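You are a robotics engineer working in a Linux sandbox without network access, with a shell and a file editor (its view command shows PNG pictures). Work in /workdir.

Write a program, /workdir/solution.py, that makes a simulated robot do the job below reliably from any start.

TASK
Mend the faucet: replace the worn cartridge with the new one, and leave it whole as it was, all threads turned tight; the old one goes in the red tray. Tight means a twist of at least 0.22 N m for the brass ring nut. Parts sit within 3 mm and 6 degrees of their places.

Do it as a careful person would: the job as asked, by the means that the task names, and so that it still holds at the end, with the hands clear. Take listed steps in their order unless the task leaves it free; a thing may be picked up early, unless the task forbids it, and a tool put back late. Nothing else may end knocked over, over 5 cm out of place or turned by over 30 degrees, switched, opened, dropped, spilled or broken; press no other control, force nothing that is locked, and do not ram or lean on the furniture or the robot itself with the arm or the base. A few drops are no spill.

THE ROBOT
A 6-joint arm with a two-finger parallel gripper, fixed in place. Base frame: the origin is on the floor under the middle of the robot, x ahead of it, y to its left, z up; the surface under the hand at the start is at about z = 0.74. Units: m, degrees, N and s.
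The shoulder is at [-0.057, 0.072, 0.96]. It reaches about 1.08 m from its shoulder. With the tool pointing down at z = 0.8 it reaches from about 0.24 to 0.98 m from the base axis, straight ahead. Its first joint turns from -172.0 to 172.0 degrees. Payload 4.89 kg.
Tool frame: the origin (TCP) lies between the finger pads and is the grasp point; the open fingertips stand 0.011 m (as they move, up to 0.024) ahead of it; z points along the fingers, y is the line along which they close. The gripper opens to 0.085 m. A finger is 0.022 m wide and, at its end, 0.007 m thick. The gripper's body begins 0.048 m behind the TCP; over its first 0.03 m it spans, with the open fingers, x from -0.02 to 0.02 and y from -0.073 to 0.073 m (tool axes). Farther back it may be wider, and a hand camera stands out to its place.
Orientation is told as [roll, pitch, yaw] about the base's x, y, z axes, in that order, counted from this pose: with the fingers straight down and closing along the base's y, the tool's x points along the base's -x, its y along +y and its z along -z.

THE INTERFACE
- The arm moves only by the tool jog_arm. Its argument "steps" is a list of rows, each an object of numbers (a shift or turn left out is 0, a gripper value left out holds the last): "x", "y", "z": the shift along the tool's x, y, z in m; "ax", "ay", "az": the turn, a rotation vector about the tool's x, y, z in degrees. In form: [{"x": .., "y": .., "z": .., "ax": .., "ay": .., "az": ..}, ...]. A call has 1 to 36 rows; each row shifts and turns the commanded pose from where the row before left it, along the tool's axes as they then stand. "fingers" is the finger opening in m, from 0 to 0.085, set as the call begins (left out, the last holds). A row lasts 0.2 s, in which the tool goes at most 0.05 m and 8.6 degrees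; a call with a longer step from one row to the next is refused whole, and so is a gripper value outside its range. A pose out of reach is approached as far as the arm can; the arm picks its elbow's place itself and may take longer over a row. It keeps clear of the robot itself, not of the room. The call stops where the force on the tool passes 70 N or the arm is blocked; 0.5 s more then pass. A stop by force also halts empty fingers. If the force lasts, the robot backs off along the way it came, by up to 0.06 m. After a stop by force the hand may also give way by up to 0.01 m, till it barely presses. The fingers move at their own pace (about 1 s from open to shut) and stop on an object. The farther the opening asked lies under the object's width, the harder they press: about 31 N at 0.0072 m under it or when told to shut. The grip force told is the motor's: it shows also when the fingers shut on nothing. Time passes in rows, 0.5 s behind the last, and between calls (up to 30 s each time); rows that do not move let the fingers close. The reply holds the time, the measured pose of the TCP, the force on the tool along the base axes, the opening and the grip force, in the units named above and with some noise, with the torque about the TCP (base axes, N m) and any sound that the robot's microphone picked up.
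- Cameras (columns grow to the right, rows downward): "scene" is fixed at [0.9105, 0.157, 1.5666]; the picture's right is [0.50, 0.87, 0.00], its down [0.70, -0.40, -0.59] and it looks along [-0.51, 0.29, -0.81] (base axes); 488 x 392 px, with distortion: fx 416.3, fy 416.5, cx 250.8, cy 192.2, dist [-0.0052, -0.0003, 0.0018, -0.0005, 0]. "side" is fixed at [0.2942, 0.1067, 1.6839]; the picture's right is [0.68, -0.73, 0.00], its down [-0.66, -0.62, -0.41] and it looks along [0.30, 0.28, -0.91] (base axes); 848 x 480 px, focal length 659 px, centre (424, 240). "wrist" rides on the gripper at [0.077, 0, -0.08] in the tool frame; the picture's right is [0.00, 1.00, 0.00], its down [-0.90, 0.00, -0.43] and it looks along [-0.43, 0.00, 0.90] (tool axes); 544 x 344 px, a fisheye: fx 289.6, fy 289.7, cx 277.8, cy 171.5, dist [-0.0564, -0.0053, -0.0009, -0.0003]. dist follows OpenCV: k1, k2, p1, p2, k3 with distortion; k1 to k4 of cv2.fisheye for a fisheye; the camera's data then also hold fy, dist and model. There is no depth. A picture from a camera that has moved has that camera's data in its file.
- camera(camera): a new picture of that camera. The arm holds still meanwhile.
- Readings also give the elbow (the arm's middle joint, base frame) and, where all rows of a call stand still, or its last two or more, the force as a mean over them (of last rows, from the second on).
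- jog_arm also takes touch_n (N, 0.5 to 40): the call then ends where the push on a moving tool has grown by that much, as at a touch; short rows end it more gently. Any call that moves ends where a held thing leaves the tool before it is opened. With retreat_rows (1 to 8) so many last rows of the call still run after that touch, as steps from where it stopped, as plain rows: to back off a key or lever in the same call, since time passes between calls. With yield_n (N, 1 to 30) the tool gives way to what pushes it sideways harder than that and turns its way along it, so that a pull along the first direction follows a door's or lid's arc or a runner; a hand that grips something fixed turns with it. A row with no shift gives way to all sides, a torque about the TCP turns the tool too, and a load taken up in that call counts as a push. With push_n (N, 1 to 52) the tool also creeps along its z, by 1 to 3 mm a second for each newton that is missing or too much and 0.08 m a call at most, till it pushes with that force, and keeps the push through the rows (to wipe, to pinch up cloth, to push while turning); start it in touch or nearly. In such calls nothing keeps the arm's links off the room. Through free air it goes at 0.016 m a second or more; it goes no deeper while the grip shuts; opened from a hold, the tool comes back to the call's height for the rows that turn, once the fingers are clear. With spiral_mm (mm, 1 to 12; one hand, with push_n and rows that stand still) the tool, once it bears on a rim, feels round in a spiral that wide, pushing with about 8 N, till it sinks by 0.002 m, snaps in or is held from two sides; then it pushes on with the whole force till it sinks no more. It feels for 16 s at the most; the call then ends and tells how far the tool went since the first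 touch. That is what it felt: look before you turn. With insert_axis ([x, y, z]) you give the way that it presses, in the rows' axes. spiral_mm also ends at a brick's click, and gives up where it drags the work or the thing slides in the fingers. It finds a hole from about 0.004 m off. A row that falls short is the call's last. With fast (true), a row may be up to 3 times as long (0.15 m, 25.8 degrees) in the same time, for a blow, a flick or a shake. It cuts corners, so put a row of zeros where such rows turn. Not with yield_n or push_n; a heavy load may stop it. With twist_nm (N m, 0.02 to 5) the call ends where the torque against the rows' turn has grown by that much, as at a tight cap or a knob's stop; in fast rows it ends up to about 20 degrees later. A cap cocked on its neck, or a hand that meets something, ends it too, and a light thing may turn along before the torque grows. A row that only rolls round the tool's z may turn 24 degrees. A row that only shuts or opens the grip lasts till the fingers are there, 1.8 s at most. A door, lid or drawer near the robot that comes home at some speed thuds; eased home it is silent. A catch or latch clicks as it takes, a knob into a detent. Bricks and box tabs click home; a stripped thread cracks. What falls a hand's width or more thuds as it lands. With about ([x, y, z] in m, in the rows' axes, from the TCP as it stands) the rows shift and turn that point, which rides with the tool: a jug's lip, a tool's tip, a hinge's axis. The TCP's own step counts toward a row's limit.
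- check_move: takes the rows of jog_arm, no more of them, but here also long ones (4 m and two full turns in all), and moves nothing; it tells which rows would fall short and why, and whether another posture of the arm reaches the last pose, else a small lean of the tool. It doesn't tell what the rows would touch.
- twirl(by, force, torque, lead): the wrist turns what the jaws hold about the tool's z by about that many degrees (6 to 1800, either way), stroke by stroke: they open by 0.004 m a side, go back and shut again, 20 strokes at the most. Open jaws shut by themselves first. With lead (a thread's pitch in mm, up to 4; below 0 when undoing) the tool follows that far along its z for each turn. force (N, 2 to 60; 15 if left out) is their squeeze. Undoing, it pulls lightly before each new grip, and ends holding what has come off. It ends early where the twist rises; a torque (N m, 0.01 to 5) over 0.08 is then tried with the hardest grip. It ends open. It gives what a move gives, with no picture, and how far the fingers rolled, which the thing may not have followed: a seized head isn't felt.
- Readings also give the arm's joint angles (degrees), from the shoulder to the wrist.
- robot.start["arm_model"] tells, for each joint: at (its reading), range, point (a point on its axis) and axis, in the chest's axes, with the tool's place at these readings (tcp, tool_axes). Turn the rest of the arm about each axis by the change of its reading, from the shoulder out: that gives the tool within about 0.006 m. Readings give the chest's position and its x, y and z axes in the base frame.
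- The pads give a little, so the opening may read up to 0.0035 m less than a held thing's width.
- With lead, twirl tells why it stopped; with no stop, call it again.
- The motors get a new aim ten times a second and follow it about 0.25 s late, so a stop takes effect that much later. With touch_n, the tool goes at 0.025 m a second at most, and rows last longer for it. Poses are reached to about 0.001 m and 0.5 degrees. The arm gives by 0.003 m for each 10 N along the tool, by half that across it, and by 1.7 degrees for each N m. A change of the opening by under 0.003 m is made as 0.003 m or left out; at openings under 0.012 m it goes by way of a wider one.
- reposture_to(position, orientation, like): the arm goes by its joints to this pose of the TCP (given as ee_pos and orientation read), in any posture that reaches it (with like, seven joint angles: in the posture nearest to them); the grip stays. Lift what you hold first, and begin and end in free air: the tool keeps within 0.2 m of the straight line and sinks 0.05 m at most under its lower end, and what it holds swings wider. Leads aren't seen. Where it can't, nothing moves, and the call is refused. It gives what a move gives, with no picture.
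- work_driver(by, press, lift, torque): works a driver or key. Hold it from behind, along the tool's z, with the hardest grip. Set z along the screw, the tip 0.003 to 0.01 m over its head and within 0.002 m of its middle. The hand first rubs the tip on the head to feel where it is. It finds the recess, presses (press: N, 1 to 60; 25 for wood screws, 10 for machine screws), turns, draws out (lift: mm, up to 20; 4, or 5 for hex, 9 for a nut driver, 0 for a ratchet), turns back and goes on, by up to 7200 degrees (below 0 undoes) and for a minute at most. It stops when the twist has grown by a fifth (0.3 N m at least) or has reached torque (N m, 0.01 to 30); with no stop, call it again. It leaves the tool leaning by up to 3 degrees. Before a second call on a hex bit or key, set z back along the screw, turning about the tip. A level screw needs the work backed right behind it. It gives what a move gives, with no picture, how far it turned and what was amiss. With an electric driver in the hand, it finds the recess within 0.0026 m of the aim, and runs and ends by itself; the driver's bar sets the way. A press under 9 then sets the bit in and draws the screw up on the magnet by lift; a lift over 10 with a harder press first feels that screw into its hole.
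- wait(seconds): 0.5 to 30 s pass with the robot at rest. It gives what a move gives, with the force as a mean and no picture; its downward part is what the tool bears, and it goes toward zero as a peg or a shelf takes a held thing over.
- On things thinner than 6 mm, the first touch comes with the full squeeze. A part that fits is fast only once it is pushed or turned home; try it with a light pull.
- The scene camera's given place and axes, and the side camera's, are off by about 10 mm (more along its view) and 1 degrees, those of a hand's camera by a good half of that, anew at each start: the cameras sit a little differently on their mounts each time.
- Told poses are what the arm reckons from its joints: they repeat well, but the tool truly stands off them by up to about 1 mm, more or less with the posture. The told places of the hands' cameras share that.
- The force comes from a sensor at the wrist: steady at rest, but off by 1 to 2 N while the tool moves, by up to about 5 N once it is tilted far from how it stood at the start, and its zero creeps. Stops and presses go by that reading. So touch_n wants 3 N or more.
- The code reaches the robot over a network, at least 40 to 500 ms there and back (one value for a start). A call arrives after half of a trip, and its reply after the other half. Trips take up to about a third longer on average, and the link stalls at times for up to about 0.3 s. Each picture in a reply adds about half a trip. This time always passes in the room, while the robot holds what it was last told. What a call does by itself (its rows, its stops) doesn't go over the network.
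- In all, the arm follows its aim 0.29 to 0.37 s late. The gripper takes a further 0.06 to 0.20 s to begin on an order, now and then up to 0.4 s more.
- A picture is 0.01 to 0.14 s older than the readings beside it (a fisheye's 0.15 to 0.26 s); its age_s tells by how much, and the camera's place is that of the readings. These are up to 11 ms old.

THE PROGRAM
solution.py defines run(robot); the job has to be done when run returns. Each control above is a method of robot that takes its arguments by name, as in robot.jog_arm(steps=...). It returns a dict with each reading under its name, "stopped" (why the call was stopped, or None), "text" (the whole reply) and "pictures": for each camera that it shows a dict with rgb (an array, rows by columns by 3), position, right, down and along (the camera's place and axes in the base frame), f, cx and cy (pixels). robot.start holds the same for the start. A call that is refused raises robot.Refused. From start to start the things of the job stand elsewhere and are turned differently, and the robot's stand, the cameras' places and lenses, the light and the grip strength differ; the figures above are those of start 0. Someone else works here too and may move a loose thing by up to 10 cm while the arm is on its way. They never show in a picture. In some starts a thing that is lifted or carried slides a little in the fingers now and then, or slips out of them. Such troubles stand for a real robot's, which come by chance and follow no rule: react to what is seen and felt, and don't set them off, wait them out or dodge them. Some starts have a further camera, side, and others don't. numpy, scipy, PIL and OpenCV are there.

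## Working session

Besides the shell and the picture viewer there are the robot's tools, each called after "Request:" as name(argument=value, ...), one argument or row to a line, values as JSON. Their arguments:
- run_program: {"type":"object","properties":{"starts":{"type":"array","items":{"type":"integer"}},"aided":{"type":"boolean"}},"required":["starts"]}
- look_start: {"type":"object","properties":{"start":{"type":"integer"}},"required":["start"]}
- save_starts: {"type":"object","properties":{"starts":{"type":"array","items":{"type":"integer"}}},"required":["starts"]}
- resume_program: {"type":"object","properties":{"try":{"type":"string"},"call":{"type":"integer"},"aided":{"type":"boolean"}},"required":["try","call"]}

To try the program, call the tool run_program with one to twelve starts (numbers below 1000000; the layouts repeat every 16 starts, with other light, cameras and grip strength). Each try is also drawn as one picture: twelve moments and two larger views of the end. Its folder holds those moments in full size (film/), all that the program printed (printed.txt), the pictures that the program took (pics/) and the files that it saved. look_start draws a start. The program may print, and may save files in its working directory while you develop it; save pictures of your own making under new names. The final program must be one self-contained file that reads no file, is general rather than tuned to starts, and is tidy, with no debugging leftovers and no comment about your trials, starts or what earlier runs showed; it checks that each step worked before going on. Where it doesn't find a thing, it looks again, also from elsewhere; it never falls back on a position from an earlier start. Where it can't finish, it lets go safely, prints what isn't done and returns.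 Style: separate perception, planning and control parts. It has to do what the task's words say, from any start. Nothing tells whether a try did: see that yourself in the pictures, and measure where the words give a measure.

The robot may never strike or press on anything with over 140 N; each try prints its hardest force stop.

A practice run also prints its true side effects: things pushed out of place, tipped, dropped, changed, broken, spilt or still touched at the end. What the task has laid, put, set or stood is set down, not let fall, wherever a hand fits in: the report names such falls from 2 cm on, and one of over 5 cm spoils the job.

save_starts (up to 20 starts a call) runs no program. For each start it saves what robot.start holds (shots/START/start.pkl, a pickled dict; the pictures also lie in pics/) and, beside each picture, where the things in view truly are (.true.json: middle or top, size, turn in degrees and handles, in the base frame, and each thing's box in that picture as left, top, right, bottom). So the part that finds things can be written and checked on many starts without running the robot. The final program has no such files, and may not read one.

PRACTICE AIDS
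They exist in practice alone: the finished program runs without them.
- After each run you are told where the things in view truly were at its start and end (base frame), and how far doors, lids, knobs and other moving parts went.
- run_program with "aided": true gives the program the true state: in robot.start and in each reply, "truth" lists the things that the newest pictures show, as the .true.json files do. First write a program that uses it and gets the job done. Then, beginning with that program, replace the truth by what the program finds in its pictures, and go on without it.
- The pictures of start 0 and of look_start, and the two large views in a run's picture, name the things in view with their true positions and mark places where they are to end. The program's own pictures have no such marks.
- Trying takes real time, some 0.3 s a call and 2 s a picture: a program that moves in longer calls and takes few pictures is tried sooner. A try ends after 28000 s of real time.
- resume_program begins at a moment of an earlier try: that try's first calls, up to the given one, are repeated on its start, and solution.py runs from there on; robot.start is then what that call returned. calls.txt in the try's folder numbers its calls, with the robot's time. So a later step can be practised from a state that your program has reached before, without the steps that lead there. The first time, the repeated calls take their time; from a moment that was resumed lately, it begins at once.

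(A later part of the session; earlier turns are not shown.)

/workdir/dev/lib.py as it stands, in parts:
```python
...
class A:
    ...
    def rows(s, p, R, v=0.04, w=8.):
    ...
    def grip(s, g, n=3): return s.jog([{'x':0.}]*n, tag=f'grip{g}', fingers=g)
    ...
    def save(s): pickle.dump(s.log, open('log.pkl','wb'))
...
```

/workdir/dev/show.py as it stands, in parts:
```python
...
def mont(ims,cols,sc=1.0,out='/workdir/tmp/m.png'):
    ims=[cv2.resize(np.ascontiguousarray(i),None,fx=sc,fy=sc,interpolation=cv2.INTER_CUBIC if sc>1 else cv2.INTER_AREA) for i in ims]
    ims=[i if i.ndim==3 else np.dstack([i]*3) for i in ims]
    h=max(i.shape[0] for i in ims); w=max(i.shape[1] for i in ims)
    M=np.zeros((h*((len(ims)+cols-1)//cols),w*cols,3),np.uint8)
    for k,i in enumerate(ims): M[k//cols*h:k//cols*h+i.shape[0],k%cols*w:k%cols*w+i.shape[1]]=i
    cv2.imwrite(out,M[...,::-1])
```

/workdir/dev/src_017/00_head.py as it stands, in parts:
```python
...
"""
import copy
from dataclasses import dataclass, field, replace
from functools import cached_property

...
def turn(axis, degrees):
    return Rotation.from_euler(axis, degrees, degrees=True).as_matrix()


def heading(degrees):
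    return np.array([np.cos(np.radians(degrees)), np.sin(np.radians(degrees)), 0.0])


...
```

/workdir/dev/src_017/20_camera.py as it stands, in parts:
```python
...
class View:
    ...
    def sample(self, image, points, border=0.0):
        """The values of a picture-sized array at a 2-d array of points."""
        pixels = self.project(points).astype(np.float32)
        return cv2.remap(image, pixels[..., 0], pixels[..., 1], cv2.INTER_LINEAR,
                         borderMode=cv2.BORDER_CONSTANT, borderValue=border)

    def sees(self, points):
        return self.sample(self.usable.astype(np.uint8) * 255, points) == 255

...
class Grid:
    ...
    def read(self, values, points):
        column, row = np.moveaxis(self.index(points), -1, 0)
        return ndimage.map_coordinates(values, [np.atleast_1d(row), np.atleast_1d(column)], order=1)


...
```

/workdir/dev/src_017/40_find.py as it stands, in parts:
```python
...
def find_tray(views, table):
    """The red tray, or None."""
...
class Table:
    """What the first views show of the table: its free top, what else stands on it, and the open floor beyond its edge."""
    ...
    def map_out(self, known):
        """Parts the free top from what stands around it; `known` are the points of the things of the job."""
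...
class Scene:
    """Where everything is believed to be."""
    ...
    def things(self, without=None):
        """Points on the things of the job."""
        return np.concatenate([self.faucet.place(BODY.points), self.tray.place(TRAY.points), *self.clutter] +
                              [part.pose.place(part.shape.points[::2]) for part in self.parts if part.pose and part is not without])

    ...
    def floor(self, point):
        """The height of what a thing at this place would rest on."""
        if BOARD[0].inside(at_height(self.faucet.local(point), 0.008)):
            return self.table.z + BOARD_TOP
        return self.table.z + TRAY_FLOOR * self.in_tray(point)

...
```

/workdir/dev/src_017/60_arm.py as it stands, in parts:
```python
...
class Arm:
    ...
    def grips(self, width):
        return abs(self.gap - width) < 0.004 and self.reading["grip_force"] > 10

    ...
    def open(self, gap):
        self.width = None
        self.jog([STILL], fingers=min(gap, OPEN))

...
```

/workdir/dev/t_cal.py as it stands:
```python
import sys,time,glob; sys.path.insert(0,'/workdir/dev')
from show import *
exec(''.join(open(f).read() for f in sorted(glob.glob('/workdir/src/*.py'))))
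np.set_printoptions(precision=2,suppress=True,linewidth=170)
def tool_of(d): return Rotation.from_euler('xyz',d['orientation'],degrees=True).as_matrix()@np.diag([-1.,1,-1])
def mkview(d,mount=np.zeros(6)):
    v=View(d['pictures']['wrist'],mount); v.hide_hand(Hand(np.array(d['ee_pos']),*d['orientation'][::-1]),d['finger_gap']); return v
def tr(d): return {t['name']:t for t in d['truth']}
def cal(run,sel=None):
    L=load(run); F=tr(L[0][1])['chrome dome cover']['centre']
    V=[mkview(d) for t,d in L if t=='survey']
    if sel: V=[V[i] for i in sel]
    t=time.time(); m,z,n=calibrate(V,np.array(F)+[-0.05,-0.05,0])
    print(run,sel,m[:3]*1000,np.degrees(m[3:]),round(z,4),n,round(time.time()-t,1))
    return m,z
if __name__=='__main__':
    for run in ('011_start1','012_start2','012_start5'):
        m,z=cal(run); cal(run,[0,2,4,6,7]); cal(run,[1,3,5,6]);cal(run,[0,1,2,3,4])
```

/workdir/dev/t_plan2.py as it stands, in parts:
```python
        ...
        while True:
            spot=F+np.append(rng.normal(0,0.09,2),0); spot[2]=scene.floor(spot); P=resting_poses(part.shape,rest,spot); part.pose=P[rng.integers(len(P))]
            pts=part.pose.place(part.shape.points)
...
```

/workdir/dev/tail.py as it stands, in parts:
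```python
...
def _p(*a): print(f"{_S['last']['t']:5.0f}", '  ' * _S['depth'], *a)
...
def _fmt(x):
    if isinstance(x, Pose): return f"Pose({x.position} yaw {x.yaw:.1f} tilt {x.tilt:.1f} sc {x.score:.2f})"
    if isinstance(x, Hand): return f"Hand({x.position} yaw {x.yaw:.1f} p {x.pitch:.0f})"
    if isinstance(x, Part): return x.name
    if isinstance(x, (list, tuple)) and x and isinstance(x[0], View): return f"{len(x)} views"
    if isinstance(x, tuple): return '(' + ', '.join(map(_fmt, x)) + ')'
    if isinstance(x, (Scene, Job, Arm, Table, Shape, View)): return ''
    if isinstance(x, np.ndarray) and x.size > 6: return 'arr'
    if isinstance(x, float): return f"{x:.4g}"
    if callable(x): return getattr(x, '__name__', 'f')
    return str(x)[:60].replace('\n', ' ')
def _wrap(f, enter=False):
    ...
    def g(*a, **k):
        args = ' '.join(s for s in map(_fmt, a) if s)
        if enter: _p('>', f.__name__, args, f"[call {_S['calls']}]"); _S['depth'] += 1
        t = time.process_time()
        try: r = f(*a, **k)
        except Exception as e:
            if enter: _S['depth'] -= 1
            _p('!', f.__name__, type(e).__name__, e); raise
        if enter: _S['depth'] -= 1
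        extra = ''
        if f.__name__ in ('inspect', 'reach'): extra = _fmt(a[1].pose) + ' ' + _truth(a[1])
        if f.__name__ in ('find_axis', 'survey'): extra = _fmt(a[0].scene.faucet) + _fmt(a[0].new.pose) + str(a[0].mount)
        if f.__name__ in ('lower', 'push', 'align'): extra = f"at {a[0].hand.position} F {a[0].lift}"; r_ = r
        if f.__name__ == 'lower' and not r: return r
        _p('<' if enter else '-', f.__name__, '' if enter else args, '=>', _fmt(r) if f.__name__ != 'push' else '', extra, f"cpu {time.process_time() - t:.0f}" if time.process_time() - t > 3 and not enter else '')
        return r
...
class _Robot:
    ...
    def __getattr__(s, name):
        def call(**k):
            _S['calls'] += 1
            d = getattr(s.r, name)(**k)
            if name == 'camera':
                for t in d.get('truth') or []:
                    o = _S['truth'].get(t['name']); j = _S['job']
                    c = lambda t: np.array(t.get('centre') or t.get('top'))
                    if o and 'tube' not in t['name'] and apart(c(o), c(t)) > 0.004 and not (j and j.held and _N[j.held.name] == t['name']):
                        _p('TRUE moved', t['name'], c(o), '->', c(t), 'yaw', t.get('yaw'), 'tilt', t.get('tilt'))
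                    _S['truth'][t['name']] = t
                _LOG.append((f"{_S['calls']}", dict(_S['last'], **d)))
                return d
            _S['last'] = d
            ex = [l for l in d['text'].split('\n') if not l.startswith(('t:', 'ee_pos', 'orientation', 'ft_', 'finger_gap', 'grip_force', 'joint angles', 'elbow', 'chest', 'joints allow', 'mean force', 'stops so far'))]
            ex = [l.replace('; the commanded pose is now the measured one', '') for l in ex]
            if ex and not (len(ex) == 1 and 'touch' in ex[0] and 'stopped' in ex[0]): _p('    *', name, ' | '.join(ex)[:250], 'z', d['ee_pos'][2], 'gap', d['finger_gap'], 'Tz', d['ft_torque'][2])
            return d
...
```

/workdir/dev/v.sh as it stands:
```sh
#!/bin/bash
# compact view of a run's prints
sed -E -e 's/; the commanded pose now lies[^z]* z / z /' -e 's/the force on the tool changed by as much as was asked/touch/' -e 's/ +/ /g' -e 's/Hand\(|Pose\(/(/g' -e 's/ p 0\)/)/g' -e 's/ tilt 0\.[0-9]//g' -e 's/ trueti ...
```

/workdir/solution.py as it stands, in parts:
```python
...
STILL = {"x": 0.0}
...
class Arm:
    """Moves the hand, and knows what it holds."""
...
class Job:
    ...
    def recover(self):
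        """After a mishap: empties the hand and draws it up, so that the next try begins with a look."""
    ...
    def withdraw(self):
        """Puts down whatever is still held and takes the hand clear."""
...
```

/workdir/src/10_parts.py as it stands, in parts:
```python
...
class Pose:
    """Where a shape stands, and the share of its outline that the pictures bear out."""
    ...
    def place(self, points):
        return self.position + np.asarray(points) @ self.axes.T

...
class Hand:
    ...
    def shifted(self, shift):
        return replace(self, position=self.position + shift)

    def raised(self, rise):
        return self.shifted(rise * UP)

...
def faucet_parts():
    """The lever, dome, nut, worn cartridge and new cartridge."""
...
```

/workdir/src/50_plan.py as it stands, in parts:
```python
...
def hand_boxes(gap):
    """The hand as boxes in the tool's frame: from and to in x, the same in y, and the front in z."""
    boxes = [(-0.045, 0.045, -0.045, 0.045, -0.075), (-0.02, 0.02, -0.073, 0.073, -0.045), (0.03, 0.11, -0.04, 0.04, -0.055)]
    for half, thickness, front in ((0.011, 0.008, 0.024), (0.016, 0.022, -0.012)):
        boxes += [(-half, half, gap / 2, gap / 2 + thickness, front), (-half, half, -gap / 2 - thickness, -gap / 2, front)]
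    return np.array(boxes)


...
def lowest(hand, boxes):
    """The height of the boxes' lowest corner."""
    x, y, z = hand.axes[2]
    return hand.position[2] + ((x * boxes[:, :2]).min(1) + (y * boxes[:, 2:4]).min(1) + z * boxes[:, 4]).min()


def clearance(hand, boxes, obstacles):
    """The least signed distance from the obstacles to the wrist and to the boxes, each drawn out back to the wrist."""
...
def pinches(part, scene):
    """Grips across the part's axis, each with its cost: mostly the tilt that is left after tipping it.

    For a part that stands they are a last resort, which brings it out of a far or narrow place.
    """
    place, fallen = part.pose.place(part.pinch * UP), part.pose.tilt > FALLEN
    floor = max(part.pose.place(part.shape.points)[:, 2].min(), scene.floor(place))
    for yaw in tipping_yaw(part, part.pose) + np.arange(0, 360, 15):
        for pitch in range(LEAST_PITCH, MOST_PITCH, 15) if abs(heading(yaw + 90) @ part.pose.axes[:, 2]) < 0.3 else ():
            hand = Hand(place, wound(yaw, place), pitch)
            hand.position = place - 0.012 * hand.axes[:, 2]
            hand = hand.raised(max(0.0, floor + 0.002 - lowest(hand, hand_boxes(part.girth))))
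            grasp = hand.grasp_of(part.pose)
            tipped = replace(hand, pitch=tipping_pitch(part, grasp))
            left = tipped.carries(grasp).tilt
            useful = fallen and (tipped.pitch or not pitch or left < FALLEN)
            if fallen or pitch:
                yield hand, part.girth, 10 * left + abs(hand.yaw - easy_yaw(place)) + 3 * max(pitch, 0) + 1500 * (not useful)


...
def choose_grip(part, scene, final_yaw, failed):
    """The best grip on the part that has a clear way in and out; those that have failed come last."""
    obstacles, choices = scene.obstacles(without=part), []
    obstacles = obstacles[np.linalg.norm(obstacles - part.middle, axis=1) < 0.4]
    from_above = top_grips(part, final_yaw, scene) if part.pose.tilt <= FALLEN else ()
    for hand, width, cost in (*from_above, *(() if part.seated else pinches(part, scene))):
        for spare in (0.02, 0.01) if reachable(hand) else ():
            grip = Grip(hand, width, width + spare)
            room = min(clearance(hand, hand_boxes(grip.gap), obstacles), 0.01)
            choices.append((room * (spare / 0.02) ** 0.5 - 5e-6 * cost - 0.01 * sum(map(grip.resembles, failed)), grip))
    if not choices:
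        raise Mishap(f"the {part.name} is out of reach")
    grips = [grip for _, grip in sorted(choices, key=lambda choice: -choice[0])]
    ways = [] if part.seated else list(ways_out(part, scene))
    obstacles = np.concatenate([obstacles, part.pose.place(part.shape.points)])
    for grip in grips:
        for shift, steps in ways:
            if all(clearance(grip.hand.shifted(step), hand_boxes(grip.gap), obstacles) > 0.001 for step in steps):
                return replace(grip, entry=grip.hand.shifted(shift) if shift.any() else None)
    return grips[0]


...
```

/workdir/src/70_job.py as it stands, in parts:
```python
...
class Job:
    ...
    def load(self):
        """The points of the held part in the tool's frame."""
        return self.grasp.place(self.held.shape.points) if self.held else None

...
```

```bash
cd /workdir && python - <<'E'
p='src/50_plan.py'; s=open(p).read()
def sub(a,b):
    global s
    assert s.count(a)==1,(s.count(a),a); s=s.replace(a,b)
sub('''            hand = hand.raised(max(0.0, floor + 0.002 - lowest(hand, hand_boxes(part.girth))))
            grasp''','''            beside = max(scene.floor(place + side * (part.girth / 2 + 0.015) * heading(yaw + 90)) for side in (-1, 1))
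            ground = max(floor, beside if beside < place[2] - 0.003 else floor)
            hand = hand.raised(max(0.0, ground + 0.002 - lowest(hand, hand_boxes(part.girth))))
            grasp''')
sub('''    for grip in grips:
        for shift, steps in ways:
            if all(clearance(grip.hand.shifted(step), hand_boxes(grip.gap), obstacles) > 0.001 for step in steps):
                return replace(grip, entry=grip.hand.shifted(shift) if shift.any() else None)
    return grips[0]
''','''    for least, grip, (shift, steps) in itertools.product((0.001, -0.003), grips, ways):
        if all(clearance(grip.hand.shifted(step), hand_boxes(grip.gap), obstacles) > least for step in steps):
            return replace(grip, entry=grip.hand.shifted(shift) if shift.any() else None)
    return grips[0]
''')
open(p,'w').write(s)
p='src/00_head.py'; s=open(p).read()
sub("import copy\n","import copy\nimport itertools\n")
open(p,'w').write(s)
E
sed -i 's/rng.normal(0,0.09,2)/rng.normal(0,0.08,2)/' dev/t_plan2.py
cd dev && (python t_plan2.py 3 017_start7 017_start4 > ../tmp/a.txt 2>&1 & python t_plan2.py 2 017_start6 017_start8 > ../tmp/b.txt 2>&1; wait); cat ../tmp/a.txt ../tmp/b.txt
```

```text
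017_start7 [0.59 0.68 0.74] easy 43
pinchstand   lever (0, 0) at [266.  18.   0.] r1.06: y-154 p45 c6 shift [0. 0.] 0s -> p45 tilt 0
BLOCKED   worn cartridge (0, 90) at [155. -22.   0.] r0.95: y153 p15 c-1 shift [20.  0.] 1s -> p0 tilt 76
BLOCKED   dome (0, 0) at [71. 46. 16.] r0.94: y-147 p15 c-3 shift [0. 0.] 4s -> p15 tilt 0
entry   nut (0, 0) at [ 56. -36.  16.] r0.87: y-113 p60 c6 shift [  0. -20.] 1s -> p60 tilt 0
pinchstand   worn cartridge (0, 0) at [ -4. 112.   0.] r0.95: y-3 p-15 c2 shift [0. 0.] 0s -> p-15 tilt 0
BLOCKED   worn cartridge (0, 90) at [-16. -74.   0.] r0.79: y-66 p15 c-2 shift [0. 0.] 2s -> p66 tilt 41
BLOCKED   worn cartridge (0, 90) at [91. 28. 16.] r0.94: y46 p-15 c0 shift [ 0. 20.] 1s -> p66 tilt 17
BLOCKED   nut (0, 0) at [61. 17. 16.] r0.91: y139 p0 c0 shift [0. 0.] 6s -> p0 tilt 0
BLOCKED   lever (0, 0) at [90. -5. 16.] r0.91: y-129 p60 c-2 shift [-20. -35.] 2s -> p60 tilt 0
pinchstand   dome (0, 0) at [ 90. 102.   0.] r1.00: y-134 p30 c6 shift [0. 0.] 0s -> p30 tilt 0
BLOCKED   lever (148, -1) at [141. -10.   0.] r0.95: y-143 p60 c-0 shift [  0. -40.] 1s -> p0 tilt 92
BLOCKED   lever (89, 9) at [152. -17.   0.] r0.95: y142 p15 c-0 shift [20.  0.] 1s -> p0 tilt 75
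pinchstand   dome (0, 0) at [-7. 80.  0.] r0.92: y-63 p-30 c3 shift [0. 0.] 0s -> p-30 tilt 0
{'ok': 27, 'pinchstand': 4, 'BLOCKED': 8, 'entry': 1}
017_start4 [0.64 0.58 0.74] easy 36
BLOCKED   nut (0, 0) at [49. 46. 16.] r0.89: y-132 p0 c-0 shift [0. 0.] 5s -> p0 tilt 0
BLOCKED   nut (180, 0) at [139.  33.   0.] r0.94: y28 p-15 c-6 shift [0. 0.] 4s -> p66 tilt 99
pinchstand   worn cartridge (0, 0) at [114.  78.   0.] r0.96: y-125 p15 c2 shift [0. 0.] 0s -> p15 tilt 0
entry   dome (0, 0) at [ 68. -32.  16.] r0.85: y59 p-30 c4 shift [  0. -20.] 1s -> p-30 tilt 0
pinchstand   dome (0, 0) at [207.  -8.   0.] r0.97: y152 p15 c5 shift [0. 0.] 0s -> p15 tilt 0
pinchstand   lever (0, 0) at [ 86. 106.   0.] r0.95: y-128 p15 c9 shift [0. 0.] 0s -> p15 tilt 0
BLOCKED   lever (-148, -1) at [104.  46.  16.] r0.93: y-69 p-30 c1 shift [0. 0.] 2s -> p0 tilt 119
BLOCKED   lever (-89, 9) at [84. 86.  0.] r0.94: y-151 p15 c0 shift [0. 0.] 1s -> p66 tilt 38
entry   nut (0, 0) at [ 99. -22.  16.] r0.88: y60 p-30 c7 shift [  0. -20.] 0s -> p-30 tilt 0
{'ok': 31, 'BLOCKED': 4, 'pinchstand': 3, 'entry': 2}
017_start6 [0.54 0.53 0.74] easy 37
BLOCKED   lever (-120, 3) at [10. 86.  0.] r0.79: y37 p15 c-8 shift [0. 0.] 5s -> p66 tilt 69
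entry   lever (148, -1) at [166.  -4.   0.] r0.83: y-8 p15 c6 shift [61. 35.] 1s -> p0 tilt 133
BLOCKED   lever (0, 0) at [-71.  83.   0.] r0.74: y-1 p-15 c-1 shift [0. 0.] 9s -> p-15 tilt 0
pinchstand   lever (0, 0) at [-57.  45.  16.] r0.71: y-28 p-30 c5 shift [0. 0.] 0s -> p-30 tilt 0
BLOCKED   dome (0, 97) at [ 40. -47.  16.] r0.71: y-29 p0 c-3 shift [0. 0.] 2s -> p66 tilt 34
pinchstand   nut (0, 0) at [47. 76.  0.] r0.80: y65 p15 c1 shift [0. 0.] 1s -> p15 tilt 0
entry   nut (0, 90) at [108. -42.  16.] r0.76: y-68 p60 c3 shift [ 17. -10.] 0s -> p66 tilt 84
BLOCKED   lever (120, 3) at [153. -17.   0.] r0.81: y-71 p0 c1 shift [ 10. -17.] 3s -> p0 tilt 120
BLOCKED   lever (-89, 9) at [101. -30.  16.] r0.76: y55 p-30 c1 shift [ 10. -17.] 3s -> p59 tilt 15
{'ok': 31, 'BLOCKED': 5, 'entry': 2, 'pinchstand': 2}
017_start8 [0.54 0.63 0.74] easy 43
entry   nut (0, 0) at [100.  -8.  16.] r0.85: y-8 p15 c5 shift [61. 35.] 1s -> p15 tilt 0
BLOCKED   lever (0, 0) at [87. 43. 16.] r0.88: y-101 p-15 c-3 shift [0. 0.] 5s -> p-15 tilt 0
pinchstand   dome (0, 0) at [245. -46.   0.] r0.93: y-16 p-15 c10 shift [0. 0.] 0s -> p-15 tilt 0
pinchstand   lever (0, 0) at [ 68. -35.  16.] r0.81: y67 p-15 c2 shift [0. 0.] 1s -> p-15 tilt 0
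BLOCKED   lever (0, 0) at [ 63. -36.  16.] r0.80: y52 p-30 c-2 shift [0. 0.] 5s -> p-30 tilt 0
entry   nut (0, 0) at [ 96. -23.  16.] r0.84: y53 p-30 c9 shift [  0. -20.] 1s -> p-30 tilt 0
pinchstand   lever (0, 0) at [ 99. 113.   0.] r0.94: y-119 p15 c10 shift [0. 0.] 0s -> p15 tilt 0
BLOCKED   worn cartridge (0, 90) at [52. 39. 16.] r0.85: y-66 p-15 c-9 shift [0. 0.] 3s -> p66 tilt 9
pinchstand   worn cartridge (0, 0) at [229. -13.   0.] r0.94: y-3 p-15 c2 shift [0. 0.] 0s -> p-15 tilt 0
{'ok': 31, 'entry': 2, 'BLOCKED': 3, 'pinchstand': 4}
```

```bash
cd /workdir && cat > dev/drop.py <<'E'


# ======== development only: lets parts go at random moments, to exercise the recovery
_P_DROP = 0.5
_rng = np.random.default_rng(int(time.time()) % 100000)
_D = dict(at=None, n=0, last=None)
_take = Job.take
def _take2(self, part, final_yaw=None):
    r = _take(self, part, final_yaw)
    _D['at'] = _S['last']['t'] + _rng.uniform(0, 7) if r and _D['last'] is not part and _rng.random() < _P_DROP else None
    _D['last'] = None if r else _D['last']
    return r
Job.take = _take2
_jog = Arm.jog
def _jog2(self, rows, **o):
    j = _S['job']
    if _D['at'] and j.held and self.width and not o:
        k = max(int((_D['at'] - self.reading['t']) / 0.2), 0)
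        if k < len(rows):
            _D['at'] = None; _D['n'] += 1; _D['last'] = j.held
            if k: _jog(self, rows[:k])
            _p('DROP', j.held.name, self.hand.position - j.scene.faucet.position)
            self.reading = self.robot.jog_arm(steps=rows[k:k + 3], fingers=self.gap + 0.012)
            return _jog(self, [STILL] * 3, fingers=0.0)
    return _jog(self, rows, **o)
Arm.jog = _jog2
def _run(robot):
    job = Job(robot); lost = []
    for name, step in job.steps():
        if any(w in name for w in lost): continue
        try: step()
        except (Trouble, Mishap, robot.Refused) as trouble:
            print('LOST', name, trouble)
            lost += [w for w in ('lever', 'dome', 'nut', 'cartridge') if w in name]
            try: job.recover()
            except Exception: pass
            if 'find' in name or 'new' in name: break
    job.withdraw()
    print('\n' * 3, ' ' * 3000, 'DROPS', _D['n'], 'LOST', lost)
E
cat > mk.sh <<'E'
#!/bin/bash
cd /workdir
if [ "$1" = final ]; then cat src/*.py > solution.py; elif [ "$1" = drop ]; then cat src/*.py dev/tail.py dev/drop.py > solution.py; else cat src/*.py dev/tail.py > solution.py; fi
python -c "import ast;ast.parse(open('solution.py').read())" && python -c "import solution" && wc -l solution.py
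E
python - <<'E'
p='/workdir/dev/tail.py'; s=open(p).read()
s=s.replace("    if isinstance(x, Part): return x.name\n","    if isinstance(x, Part): return x.name\n    if isinstance(x, Grip): return f\"{_fmt(x.hand)} gap {x.gap:.3f} {'entry ' + _fmt(x.entry) if x.entry else ''}\"\n    if isinstance(x, list) and (not x or isinstance(x[0], Grip)): return f'failed {len(x)}'\n")
s=s.replace("if f.__name__ in ('inspect', 'reach'):","if f.__name__ in ('inspect',):")
s=s.replace("    j = _S['job']\n    try: pickle","    j = _S['job']; print(' ' * 2600 + '.', 'mishaps', _S.get('mishaps', []))\n    try: pickle")
s=s.replace("            _p('!', f.__name__, type(e).__name__, e); raise","            _p('!', f.__name__, type(e).__name__, e)\n            if enter: _S.setdefault('mishaps', []).append(f\"{_S['last']['t']:.0f} {e}\")\n            raise")
open(p,'w').write(s)
E
./mk.sh drop
```

```text
1730 solution.py
```

Request:
run_program(
  starts=[7,1,2,3,12,13,14,15],
  aided=true,
)

```text
start 7: the program ran to its end; ended at 819 s after 345 calls; force stops 0; side effects: none; picture: runs/018_start7/film.png
truly, at the start (base frame, m): new cartridge middle [0.441, 0.679, 0.779], turned -67.0 degrees; chrome dome cover middle [0.587, 0.68, 0.841], turned 0.0 degrees; chrome lever middle [0.617, 0.68, 0.879], turned 0.0 degrees; red tray top [0.759, 0.55, 0.744], turned -10.0 degrees; red tube middle [0.069, 0.585, 0.744]; red tube plug middle [0.029, 0.697, 0.748], turned 0.0 degrees; green tube middle [0.202, 0.584, 0.744]; red tube plug middle [0.109, 0.697, 0.748], turned 0.0 degrees; green tube plug middle [0.162, 0.697, 0.748], turned 0.0 degrees; green tube plug middle [0.242, 0.697, 0.748], turned 0.0 degrees
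truly, at the end (base frame, m): new cartridge middle [0.588, 0.679, 0.838], turned 0.0 degrees; chrome dome cover middle [0.587, 0.679, 0.841], turned 6.0 degrees; chrome lever middle [0.617, 0.68, 0.879], turned 0.0 degrees; worn cartridge middle [0.75, 0.541, 0.783], turned 0.0 degrees; red tray top [0.759, 0.55, 0.744], turned -10.0 degrees; faucet leaflet middle [0.575, 0.917, 0.873], turned -1.0 degrees; red tray middle [0.759, 0.55, 0.754], turned -10.0 degrees
                                                                                                                                                                                                                                                                                                                                                                                                                                                                                                                                                                                                                                                                                                                                                                                                                                                                                                                                                                                                                                                                                                                                                                                                                                                                                                                                                                                                                                                                                                                                                                                                                                                                                                                                                                                                                                                                                                                                                                                                     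                                                                                                                                                                                                                                                                                                                                                                                                                                                                                                  . mishaps ['140 a part slipped out of the fingers', '513 a part slipped out of the fingers']

start 1: the program ran to its end; ended at 1373 s after 591 calls; force stops 0; side effects: mixer worn was dropped, not set down; picture: runs/018_start1/film.png
truly, at the start (base frame, m): new cartridge middle [0.418, 0.548, 0.779], turned 148.0 degrees; chrome dome cover middle [0.637, 0.63, 0.841], turned 0.0 degrees; chrome lever middle [0.667, 0.63, 0.879], turned 0.0 degrees; red tray top [0.73, 0.482, 0.744], turned -2.0 degrees
truly, at the end (base frame, m): new cartridge middle [0.418, 0.548, 0.779], turned 148.0 degrees; chrome dome cover middle [0.473, 0.653, 0.756], turned -171.0 degrees; brass ring nut middle [0.637, 0.63, 0.836], turned 34.0 degrees; chrome lever middle [0.667, 0.63, 0.879], turned 0.0 degrees; worn cartridge middle [0.507, 0.422, 0.756], turned 32.0 degrees; red tray top [0.734, 0.475, 0.744], turned 0.0 degrees; red tray middle [0.734, 0.475, 0.754], turned 0.0 degrees; faucet leaflet middle [0.623, 0.932, 0.873], turned 12.0 degrees
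                                                                                                                                                                                                                                                                                                                                                                                                                                                                                                                                                                                                                                                                                                                                                                                                                                                                                                                                                                                                                                                                                                                                                                                                                                                                                                                                                                                                                                                                                                                                                                                                                                                                                                                                                                                                                                                                                                                                                                                                                                                                                                                               .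 mishaps ['143 a part slipped out of the fingers', '359 a part slipped out of the fingers', '391 the fingers did not close on the part', '421 the fingers did not close on the part', '448 the fingers did not close on the part', '475 the fingers did not close on the part', '500 the fingers did not close on the part', '525 the fingers did not close on the part', '551 the fingers did not close on the part', '578 the fingers did not close on the part']

start 2: the program ran to its end; ended at 1326 s after 478 calls; force stops 0; side effects: mixer worn was dropped, not set down; picture: runs/018_start2/film.png
truly, at the start (base frame, m): new cartridge middle [0.393, 0.53, 0.779], turned -161.0 degrees; chrome dome cover middle [0.587, 0.53, 0.841], turned 0.0 degrees; chrome lever middle [0.617, 0.53, 0.879], turned 0.0 degrees; red tray top [0.742, 0.399, 0.744], turned -14.0 degrees
truly, at the end (base frame, m): new cartridge middle [0.393, 0.53, 0.779], turned -161.0 degrees; chrome dome cover middle [0.588, 0.53, 0.841], turned -1.0 degrees; chrome lever middle [0.617, 0.53, 0.879], turned 0.0 degrees; worn cartridge middle [0.75, 0.434, 0.777], turned -13.0 degrees; red tray top [0.742, 0.401, 0.744], turned -14.0 degrees; faucet leaflet middle [0.59, 0.755, 0.873], turned 9.0 degrees; red tray middle [0.742, 0.401, 0.754], turned -14.0 degrees
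                                                                                                                                                                                                                                                                                                                                                                                                                                                                                                                                                                                                                                                                                                                                                                                                                                                                                                                                                                                                                                                                                                                                                                                                                                                                                                                                                                                                                                                                                                                                                                                                                                                                                                                                                                                                                                                                                                                                                                                                                                                                                     .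 mishaps ['112 a part slipped out of the fingers', '436 a part slipped out of the fingers', '557 the fingers did not close on the part', '590 the fingers did not close on the part', '626 the fingers did not close on the part', '654 the fingers did not close on the part', '681 the fingers did not close on the part', '712 the fingers did not close on the part', '748 the fingers did not close on the part', '782 the fingers did not close on the part', '1063 a part slipped out of the fingers']

start 3: the program ran to its end; ended at 1148 s after 449 calls; force stops 0; side effects: green tube b was pushed out of place; picture: runs/018_start3/film.png
truly, at the start (base frame, m): new cartridge middle [0.532, 0.412, 0.779], turned 95.0 degrees; chrome dome cover middle [0.587, 0.53, 0.841], turned 0.0 degrees; chrome lever middle [0.617, 0.53, 0.879], turned 0.0 degrees; red tray top [0.764, 0.452, 0.744], turned -6.0 degrees; red tube middle [0.069, 0.435, 0.744]; green tube middle [0.202, 0.435, 0.744]; red tube plug middle [0.109, 0.547, 0.748], turned 0.0 degrees; green tube plug middle [0.162, 0.547, 0.748], turned 0.0 degrees; red tube plug middle [0.029, 0.547, 0.748], turned 0.0 degrees; green tube plug middle [0.242, 0.547, 0.748], turned 0.0 degrees
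truly, at the end (base frame, m): new cartridge middle [0.587, 0.529, 0.838], turned 0.0 degrees; chrome dome cover middle [0.587, 0.53, 0.841], turned 6.0 degrees; chrome lever middle [0.617, 0.53, 0.879], turned -1.0 degrees; worn cartridge middle [0.754, 0.445, 0.783], turned 0.0 degrees; red tray top [0.764, 0.452, 0.744], turned -6.0 degrees; faucet leaflet middle [0.551, 0.762, 0.873], turned -15.0 degrees; red tray middle [0.764, 0.452, 0.754], turned -6.0 degrees
                                                                                                                                                                                                                                                                                                                                                                                                                                                                                                                                                                                                                                                                                                                                                                                                                                                                                                                                                                                                                                                                                                                                                                                                                                                                                                                                                                                                                                                                                                                                                                                                                                                                                                                                                                                                                                                                                                                                                                                                   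                                                                                                                                                                                                                                                                                                                                                                                                                                                            . mishaps ['96 a part slipped out of the fingers', '662 a part slipped out of the fingers', '930 a part slipped out of the fingers']

start 12: the program ran to its end; ended at 1897 s after 570 calls; force stops 0; side effects: mixer worn was dropped, not set down; picture: runs/018_start12/film.png
truly, at the start (base frame, m): new cartridge middle [0.591, 0.563, 0.779], turned 3.0 degrees; chrome dome cover middle [0.687, 0.48, 0.841], turned 0.0 degrees; chrome lever middle [0.717, 0.48, 0.879], turned 0.0 degrees; red tray top [0.816, 0.339, 0.744], turned -16.0 degrees; red tube plug middle [0.129, 0.497, 0.748], turned 0.0 degrees; red tube plug middle [0.209, 0.497, 0.748], turned 0.0 degrees; green tube plug middle [0.262, 0.497, 0.748], turned 0.0 degrees; red tube middle [0.169, 0.385, 0.744]; green tube plug middle [0.342, 0.497, 0.748], turned 0.0 degrees; green tube middle [0.302, 0.384, 0.744]
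truly, at the end (base frame, m): new cartridge middle [0.55, 0.626, 0.759], turned 42.0 degrees; chrome dome cover middle [0.488, 0.489, 0.756], turned 1.0 degrees; brass ring nut middle [0.687, 0.48, 0.836], turned 28.0 degrees; chrome lever middle [0.738, 0.415, 0.762], turned 165.0 degrees; worn cartridge middle [0.585, 0.51, 0.757], turned 63.0 degrees; red tray top [0.821, 0.321, 0.744], turned -9.0 degrees; green tube plug middle [0.342, 0.497, 0.748], turned 0.0 degrees; green tube middle [0.302, 0.384, 0.744]; green tube plug middle [0.262, 0.497, 0.748], turned 0.0 degrees
                                                                                                                                                                                                                                                                                                                                                                                                                                                                                                                                                                                                                                                                                                                                                                                                                                                                                                                                                                                                                                                                                                                                                                                                                                                                                                                                                                                                                                                                                                                                                                                                                                                                                                                                                                                                                                                                                 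                                                                                   . mishaps ['106 a part slipped out of the fingers', '519 the lever was not found', '579 a part slipped out of the fingers', '849 a part slipped out of the fingers', '916 something is in the way of the worn cartridge', '951 something is in the way of the worn cartridge', '987 something is in the way of the worn cartridge', '1022 something is in the way of the worn cartridge', '1057 something is in the way of the worn cartridge', '1094 something is in the way of the worn cartridge', '1124 the hand was stopped on its way', '1152 the hand was stopped on its way', '1365 a part slipped out of the fingers']

start 13: the program ran to its end; ended at 853 s after 355 calls; force stops 0; side effects: none; picture: runs/018_start13/film.png
truly, at the start (base frame, m): new cartridge middle [0.358, 0.403, 0.779], turned -56.0 degrees; chrome dome cover middle [0.487, 0.53, 0.841], turned 0.0 degrees; chrome lever middle [0.517, 0.53, 0.879], turned 0.0 degrees; red tray top [0.669, 0.407, 0.744], turned -8.0 degrees; green tube plug middle [0.142, 0.547, 0.748], turned 0.0 degrees; green tube plug middle [0.062, 0.547, 0.748], turned 0.0 degrees; red tube plug middle [0.009, 0.547, 0.748], turned 0.0 degrees; green tube middle [0.102, 0.434, 0.744]; red tube plug middle [-0.071, 0.548, 0.748], turned 0.0 degrees; red tube middle [-0.031, 0.435, 0.744]
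truly, at the end (base frame, m): new cartridge middle [0.487, 0.529, 0.838], turned 1.0 degrees; chrome dome cover middle [0.487, 0.531, 0.841], turned -10.0 degrees; chrome lever middle [0.517, 0.53, 0.879], turned 0.0 degrees; worn cartridge middle [0.659, 0.401, 0.783], turned 0.0 degrees; red tray top [0.669, 0.407, 0.744], turned -8.0 degrees; faucet leaflet middle [0.505, 0.844, 0.873], turned 10.0 degrees; red tray middle [0.669, 0.407, 0.754], turned -8.0 degrees
                                                                                                                                                                                                                                                                                                                                                                                                                                                                                                                                                                                                                                                                                                                                                                                                                                                                                                                                                                                                                                                                                                                                                                                                                                                                                                                                                                                                                                                                                                                                                                                                                                                                                                                                                                                                                                                                                                                                                                                                  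                                                                                                                                                                                                                                                                                                                                                                                                                                                                                                     . mishaps ['147 a part slipped out of the fingers', '530 a part slipped out of the fingers']

start 14: the program ran to its end; ended at 807 s after 354 calls; force stops 0; side effects: none; picture: runs/018_start14/film.png
truly, at the start (base frame, m): new cartridge middle [0.369, 0.465, 0.779], turned -93.0 degrees; chrome dome cover middle [0.587, 0.58, 0.841], turned 0.0 degrees; chrome lever middle [0.617, 0.58, 0.879], turned 0.0 degrees; red tray top [0.776, 0.435, 0.744], turned 0.0 degrees; green tube middle [0.202, 0.484, 0.744]
truly, at the end (base frame, m): new cartridge middle [0.588, 0.579, 0.838], turned 0.0 degrees; chrome dome cover middle [0.588, 0.58, 0.841], turned -13.0 degrees; chrome lever middle [0.617, 0.579, 0.879], turned -1.0 degrees; worn cartridge middle [0.764, 0.428, 0.783], turned 0.0 degrees; red tray top [0.776, 0.435, 0.744], turned 0.0 degrees; faucet leaflet middle [0.597, 0.799, 0.873], turned 13.0 degrees
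                                                                                                                                                                                                                                                                                                                                                                                                                                                                                                                                                                                                                                                                                                                                                                                                                                                                                                                                                                                                                                                                                                                                                                                                                                                                                                                                                                                                                                                                                                                                                                                                                                                                                                                                                                                                                                                                                                                                                                                                                                                                                                                                                                                                                                                                                                                                                                                                                                                                                                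       . mishaps ['136 a part slipped out of the fingers', '504 a part slipped out of the fingers']

start 15: the program ran to its end; ended at 309 s after 88 calls; force stops 0; side effects: none; picture: runs/018_start15/film.png
truly, at the start (base frame, m): new cartridge middle [0.422, 0.75, 0.779], turned -26.0 degrees; chrome dome cover middle [0.537, 0.63, 0.841], turned 0.0 degrees; chrome lever middle [0.567, 0.63, 0.879], turned 0.0 degrees; red tray top [0.636, 0.501, 0.744], turned -9.0 degrees; green tube middle [0.152, 0.534, 0.744]; green tube plug middle [0.192, 0.647, 0.748], turned 0.0 degrees; green tube plug middle [0.112, 0.647, 0.748], turned 0.0 degrees; red tube plug middle [0.059, 0.647, 0.748], turned 0.0 degrees; red tube middle [0.019, 0.535, 0.744]; red tube plug middle [-0.021, 0.647, 0.748], turned 0.0 degrees
truly, at the end (base frame, m): new cartridge middle [0.422, 0.75, 0.779], turned -26.0 degrees; chrome dome cover middle [0.537, 0.63, 0.841], turned 0.0 degrees; chrome lever middle [0.567, 0.63, 0.879], turned 0.0 degrees; red tray top [0.636, 0.501, 0.744], turned -9.0 degrees; red tray middle [0.636, 0.501, 0.754], turned -9.0 degrees; faucet leaflet middle [0.501, 0.906, 0.873], turned 4.0 degrees
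                                                                                                                                                                                                                                                                                                                                                                                                                                                                                                                                                                                                                                                                                                                                                                                                                                                                                                                                                                                                                                                                                                                                                                                                                                                                                                                                                                                                                                                                                                                                                                                                                                                                                                                                                                                                                                                                                                                                                                                                                                                                                                                                                                                                                                                                                                                                                                                                                                                                                                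                                                  . mishaps ['291 the new cartridge was not found']
```

```bash
cd /workdir; dev/v.sh 018_start15 170 | head -24; cat > dev/pics.py <<'E'
import sys,glob,os
from PIL import Image
run=sys.argv[1]; want=[int(a) for a in sys.argv[2:]]
fs=sorted(glob.glob(f'/workdir/runs/{run}/pics/*_wrist.png')); ns=[int(os.path.basename(f).split('_')[0]) for f in fs]
ims=[Image.open(fs[min(range(len(ns)),key=lambda i:abs(ns[i]-w))]) for w in want]
W,H=ims[0].size; c=min(3,len(ims))
m=Image.new('RGB',(W*c,H*((len(ims)+c-1)//c)))
for i,im in enumerate(ims): m.paste(im,((i%c)*W,(i//c)*H))
m.save('/workdir/tmp/m.png')
E
ls runs/018_start15/pics/*wrist.png | head -16 | xargs -n1 basename | tr '\n' ' '; python dev/pics.py 018_start15 12 17 21 26 30 33
```

```text
 0 > survey [call 0]
 7 - find_faucet [0.5477 0.6253 0.74 ] 0.22 => ([0.542 0.6265 0.7439] yaw 0.5 sc 0.38) cpu 11
 46 - calibrate 8 views [0.492 0.5765 0.7439] => ([ 0.0043 -0.0013 0.0064 0.0006 0.0026 0.0072], 0.7391, 2879) cpu 6
 46 - find_faucet 4 views [0.542 0.6265 0.7391] 0.05 => ([0.5374 0.6293 0.7403] yaw -0.1 sc 0.47) 
 46 - find_tray 4 views => ([0.6368 0.5009 0.7394] yaw 170.8 sc 0.40) 
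 46 - find_part new cartridge 4 views [0.5374 0.6293 0.7401] 0.35  cpu 33
 93 - find_part new cartridge 4 views [0.3874 0.6293 0.7788] 0.03  
 93 - find_part new cartridge 4 views [0.3874 0.6293 0.7788] 0.1  cpu 7
 93 - inspect new cartridge => False ([0.3874 0.6293 0.7401] yaw 0.0 sc 0.00) ERR [ -35. -121.6 0.1] yaw 26.0 cpu 9
 110 - find_part new cartridge [0.3874 0.6293 0.7788] 0.14  cpu 8
 134 - find_part new cartridge 4 views [0.3874 0.6293 0.7788] 0.03  
 134 - find_part new cartridge 4 views [0.3874 0.6293 0.7788] 0.1  cpu 8
 134 - inspect new cartridge => False ([0.3874 0.6293 0.7401] yaw 0.0 sc 0.00) ERR [ -35. -121.6 0.1] yaw 26.0 cpu 10
 159 - find_part new cartridge [0.3874 0.6293 0.7788] 0.14  cpu 7
 181 - find_part new cartridge 4 views [0.3874 0.6293 0.7788] 0.03  
 181 - find_part new cartridge 4 views [0.3874 0.6293 0.7788] 0.1  cpu 7
 181 - inspect new cartridge => False ([0.3874 0.6293 0.7401] yaw 0.0 sc 0.00) ERR [ -35. -121.6 0.1] yaw 26.0 cpu 9
 200 - find_part new cartridge [0.4874 0.5793 0.7401] 0.35 => ([0.5401 0.6278 0.8094] yaw 6.5 tilt 1.0 sc 0.01) cpu 15
 231 - find_part new cartridge 4 views [0.54 0.6271 0.8481] 0.03 => ([0.5366 0.6301 0.8371] yaw -4.0 tilt 3.7 sc 0.00) 
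 231 - find_part new cartridge 4 views [0.54 0.6271 0.8481] 0.1 => ([0.5366 0.6301 0.8371] yaw -4.0 tilt 3.7 sc 0.00) cpu 10
 231 - inspect new cartridge => False ([0.5401 0.6278 0.8094] yaw 6.5 tilt 1.0 sc 0.01) ERR [ 117.7 -123.1 69.4] yaw 32.5 cpu 12
 255 - find_part new cartridge 3 views [0.4874 0.5793 0.7401] 0.35 => ([0.5359 0.6289 0.8069] yaw 39.8 tilt 1.3 sc 0.01) cpu 21
 291 - find_part new cartridge 4 views [0.5351 0.6293 0.8456] 0.03 => ([0.5385 0.6327 0.8405] yaw 56.1 tilt 1.1 sc 0.00) 
 291 - find_part new cartridge 4 views [0.5351 0.6293 0.8456] 0.1 => ([0.5385 0.6327 0.8405] yaw 56.1 tilt 1.1 sc 0.00) cpu 9
000_wrist.png 004_wrist.png 007_wrist.png 010_wrist.png 012_wrist.png 014_wrist.png 017_wrist.png 020_wrist.png 022_wrist.png 025_wrist.png 027_wrist.png 033_wrist.png 036_wrist.png 038_wrist.png 041_wrist.png 044_wrist.png 
```

View /workdir/tmp/m.png

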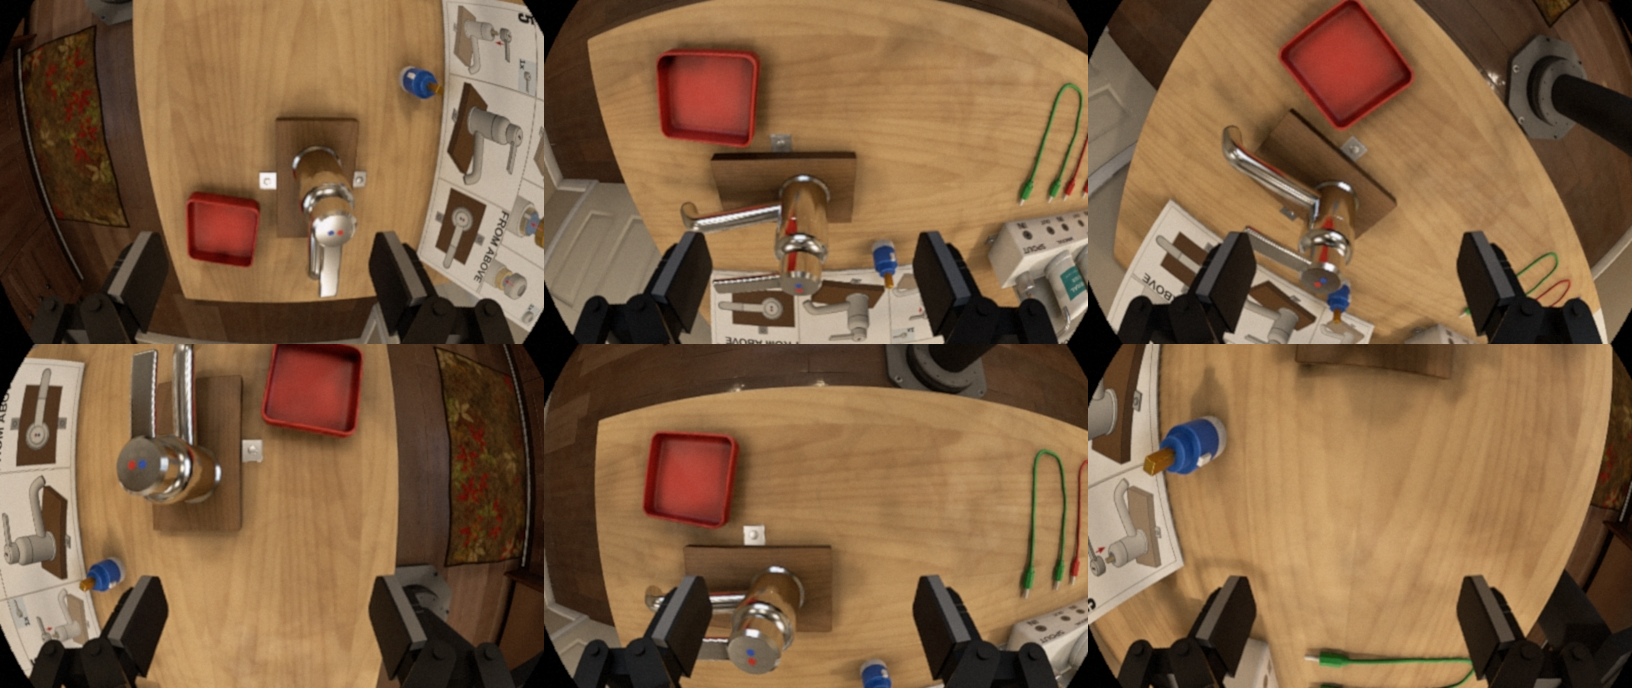

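```bash
cd /workdir/dev && cat > t_map2.py <<'E'
from t_re import *
ims=[]
for run in sys.argv[1:]:
    D=load(run); L=[(c,d) for c,d in D['log'] if 'wrist' in d['pictures']]
    m=D['mount']; faucet=Pose(np.array(D['faucet'][0]),turn('z',D['faucet'][1]))
    views=[mkview(d,m) for c,d in L[2:10]]
    T=Table(views,faucet); parts=faucet_parts()
    tray=find_tray(views[::2],T) or find_tray(views[1::2],T)
    scene=Scene(T,faucet,tray,parts); T.map_out(scene.things())
    rgb=np.array([np.where(v.sees(T.cells)[...,None],v.sample(v.rgb,T.cells),np.nan) for v in views]); im=np.nan_to_num(np.nanmedian(rgb,0)).astype(np.uint8)
    im=cv2.resize(im,None,fx=2.5,fy=2.5)
    for mask,col in ((T.wood,(255,255,0)),(T.level,(0,255,255)),(T.top,(255,0,0))):
        cs,_=cv2.findContours(cv2.resize(mask.astype(np.uint8),None,fx=2.5,fy=2.5,interpolation=0),cv2.RETR_LIST,cv2.CHAIN_APPROX_NONE); cv2.drawContours(im,cs,-1,col,1)
    ims.append(im[::-1])
mont(ims,3)
E
python -W ignore t_map2.py 018_start15 018_start7 018_start12 018_start3 018_start2 018_start13
```

```text
(no output)
```

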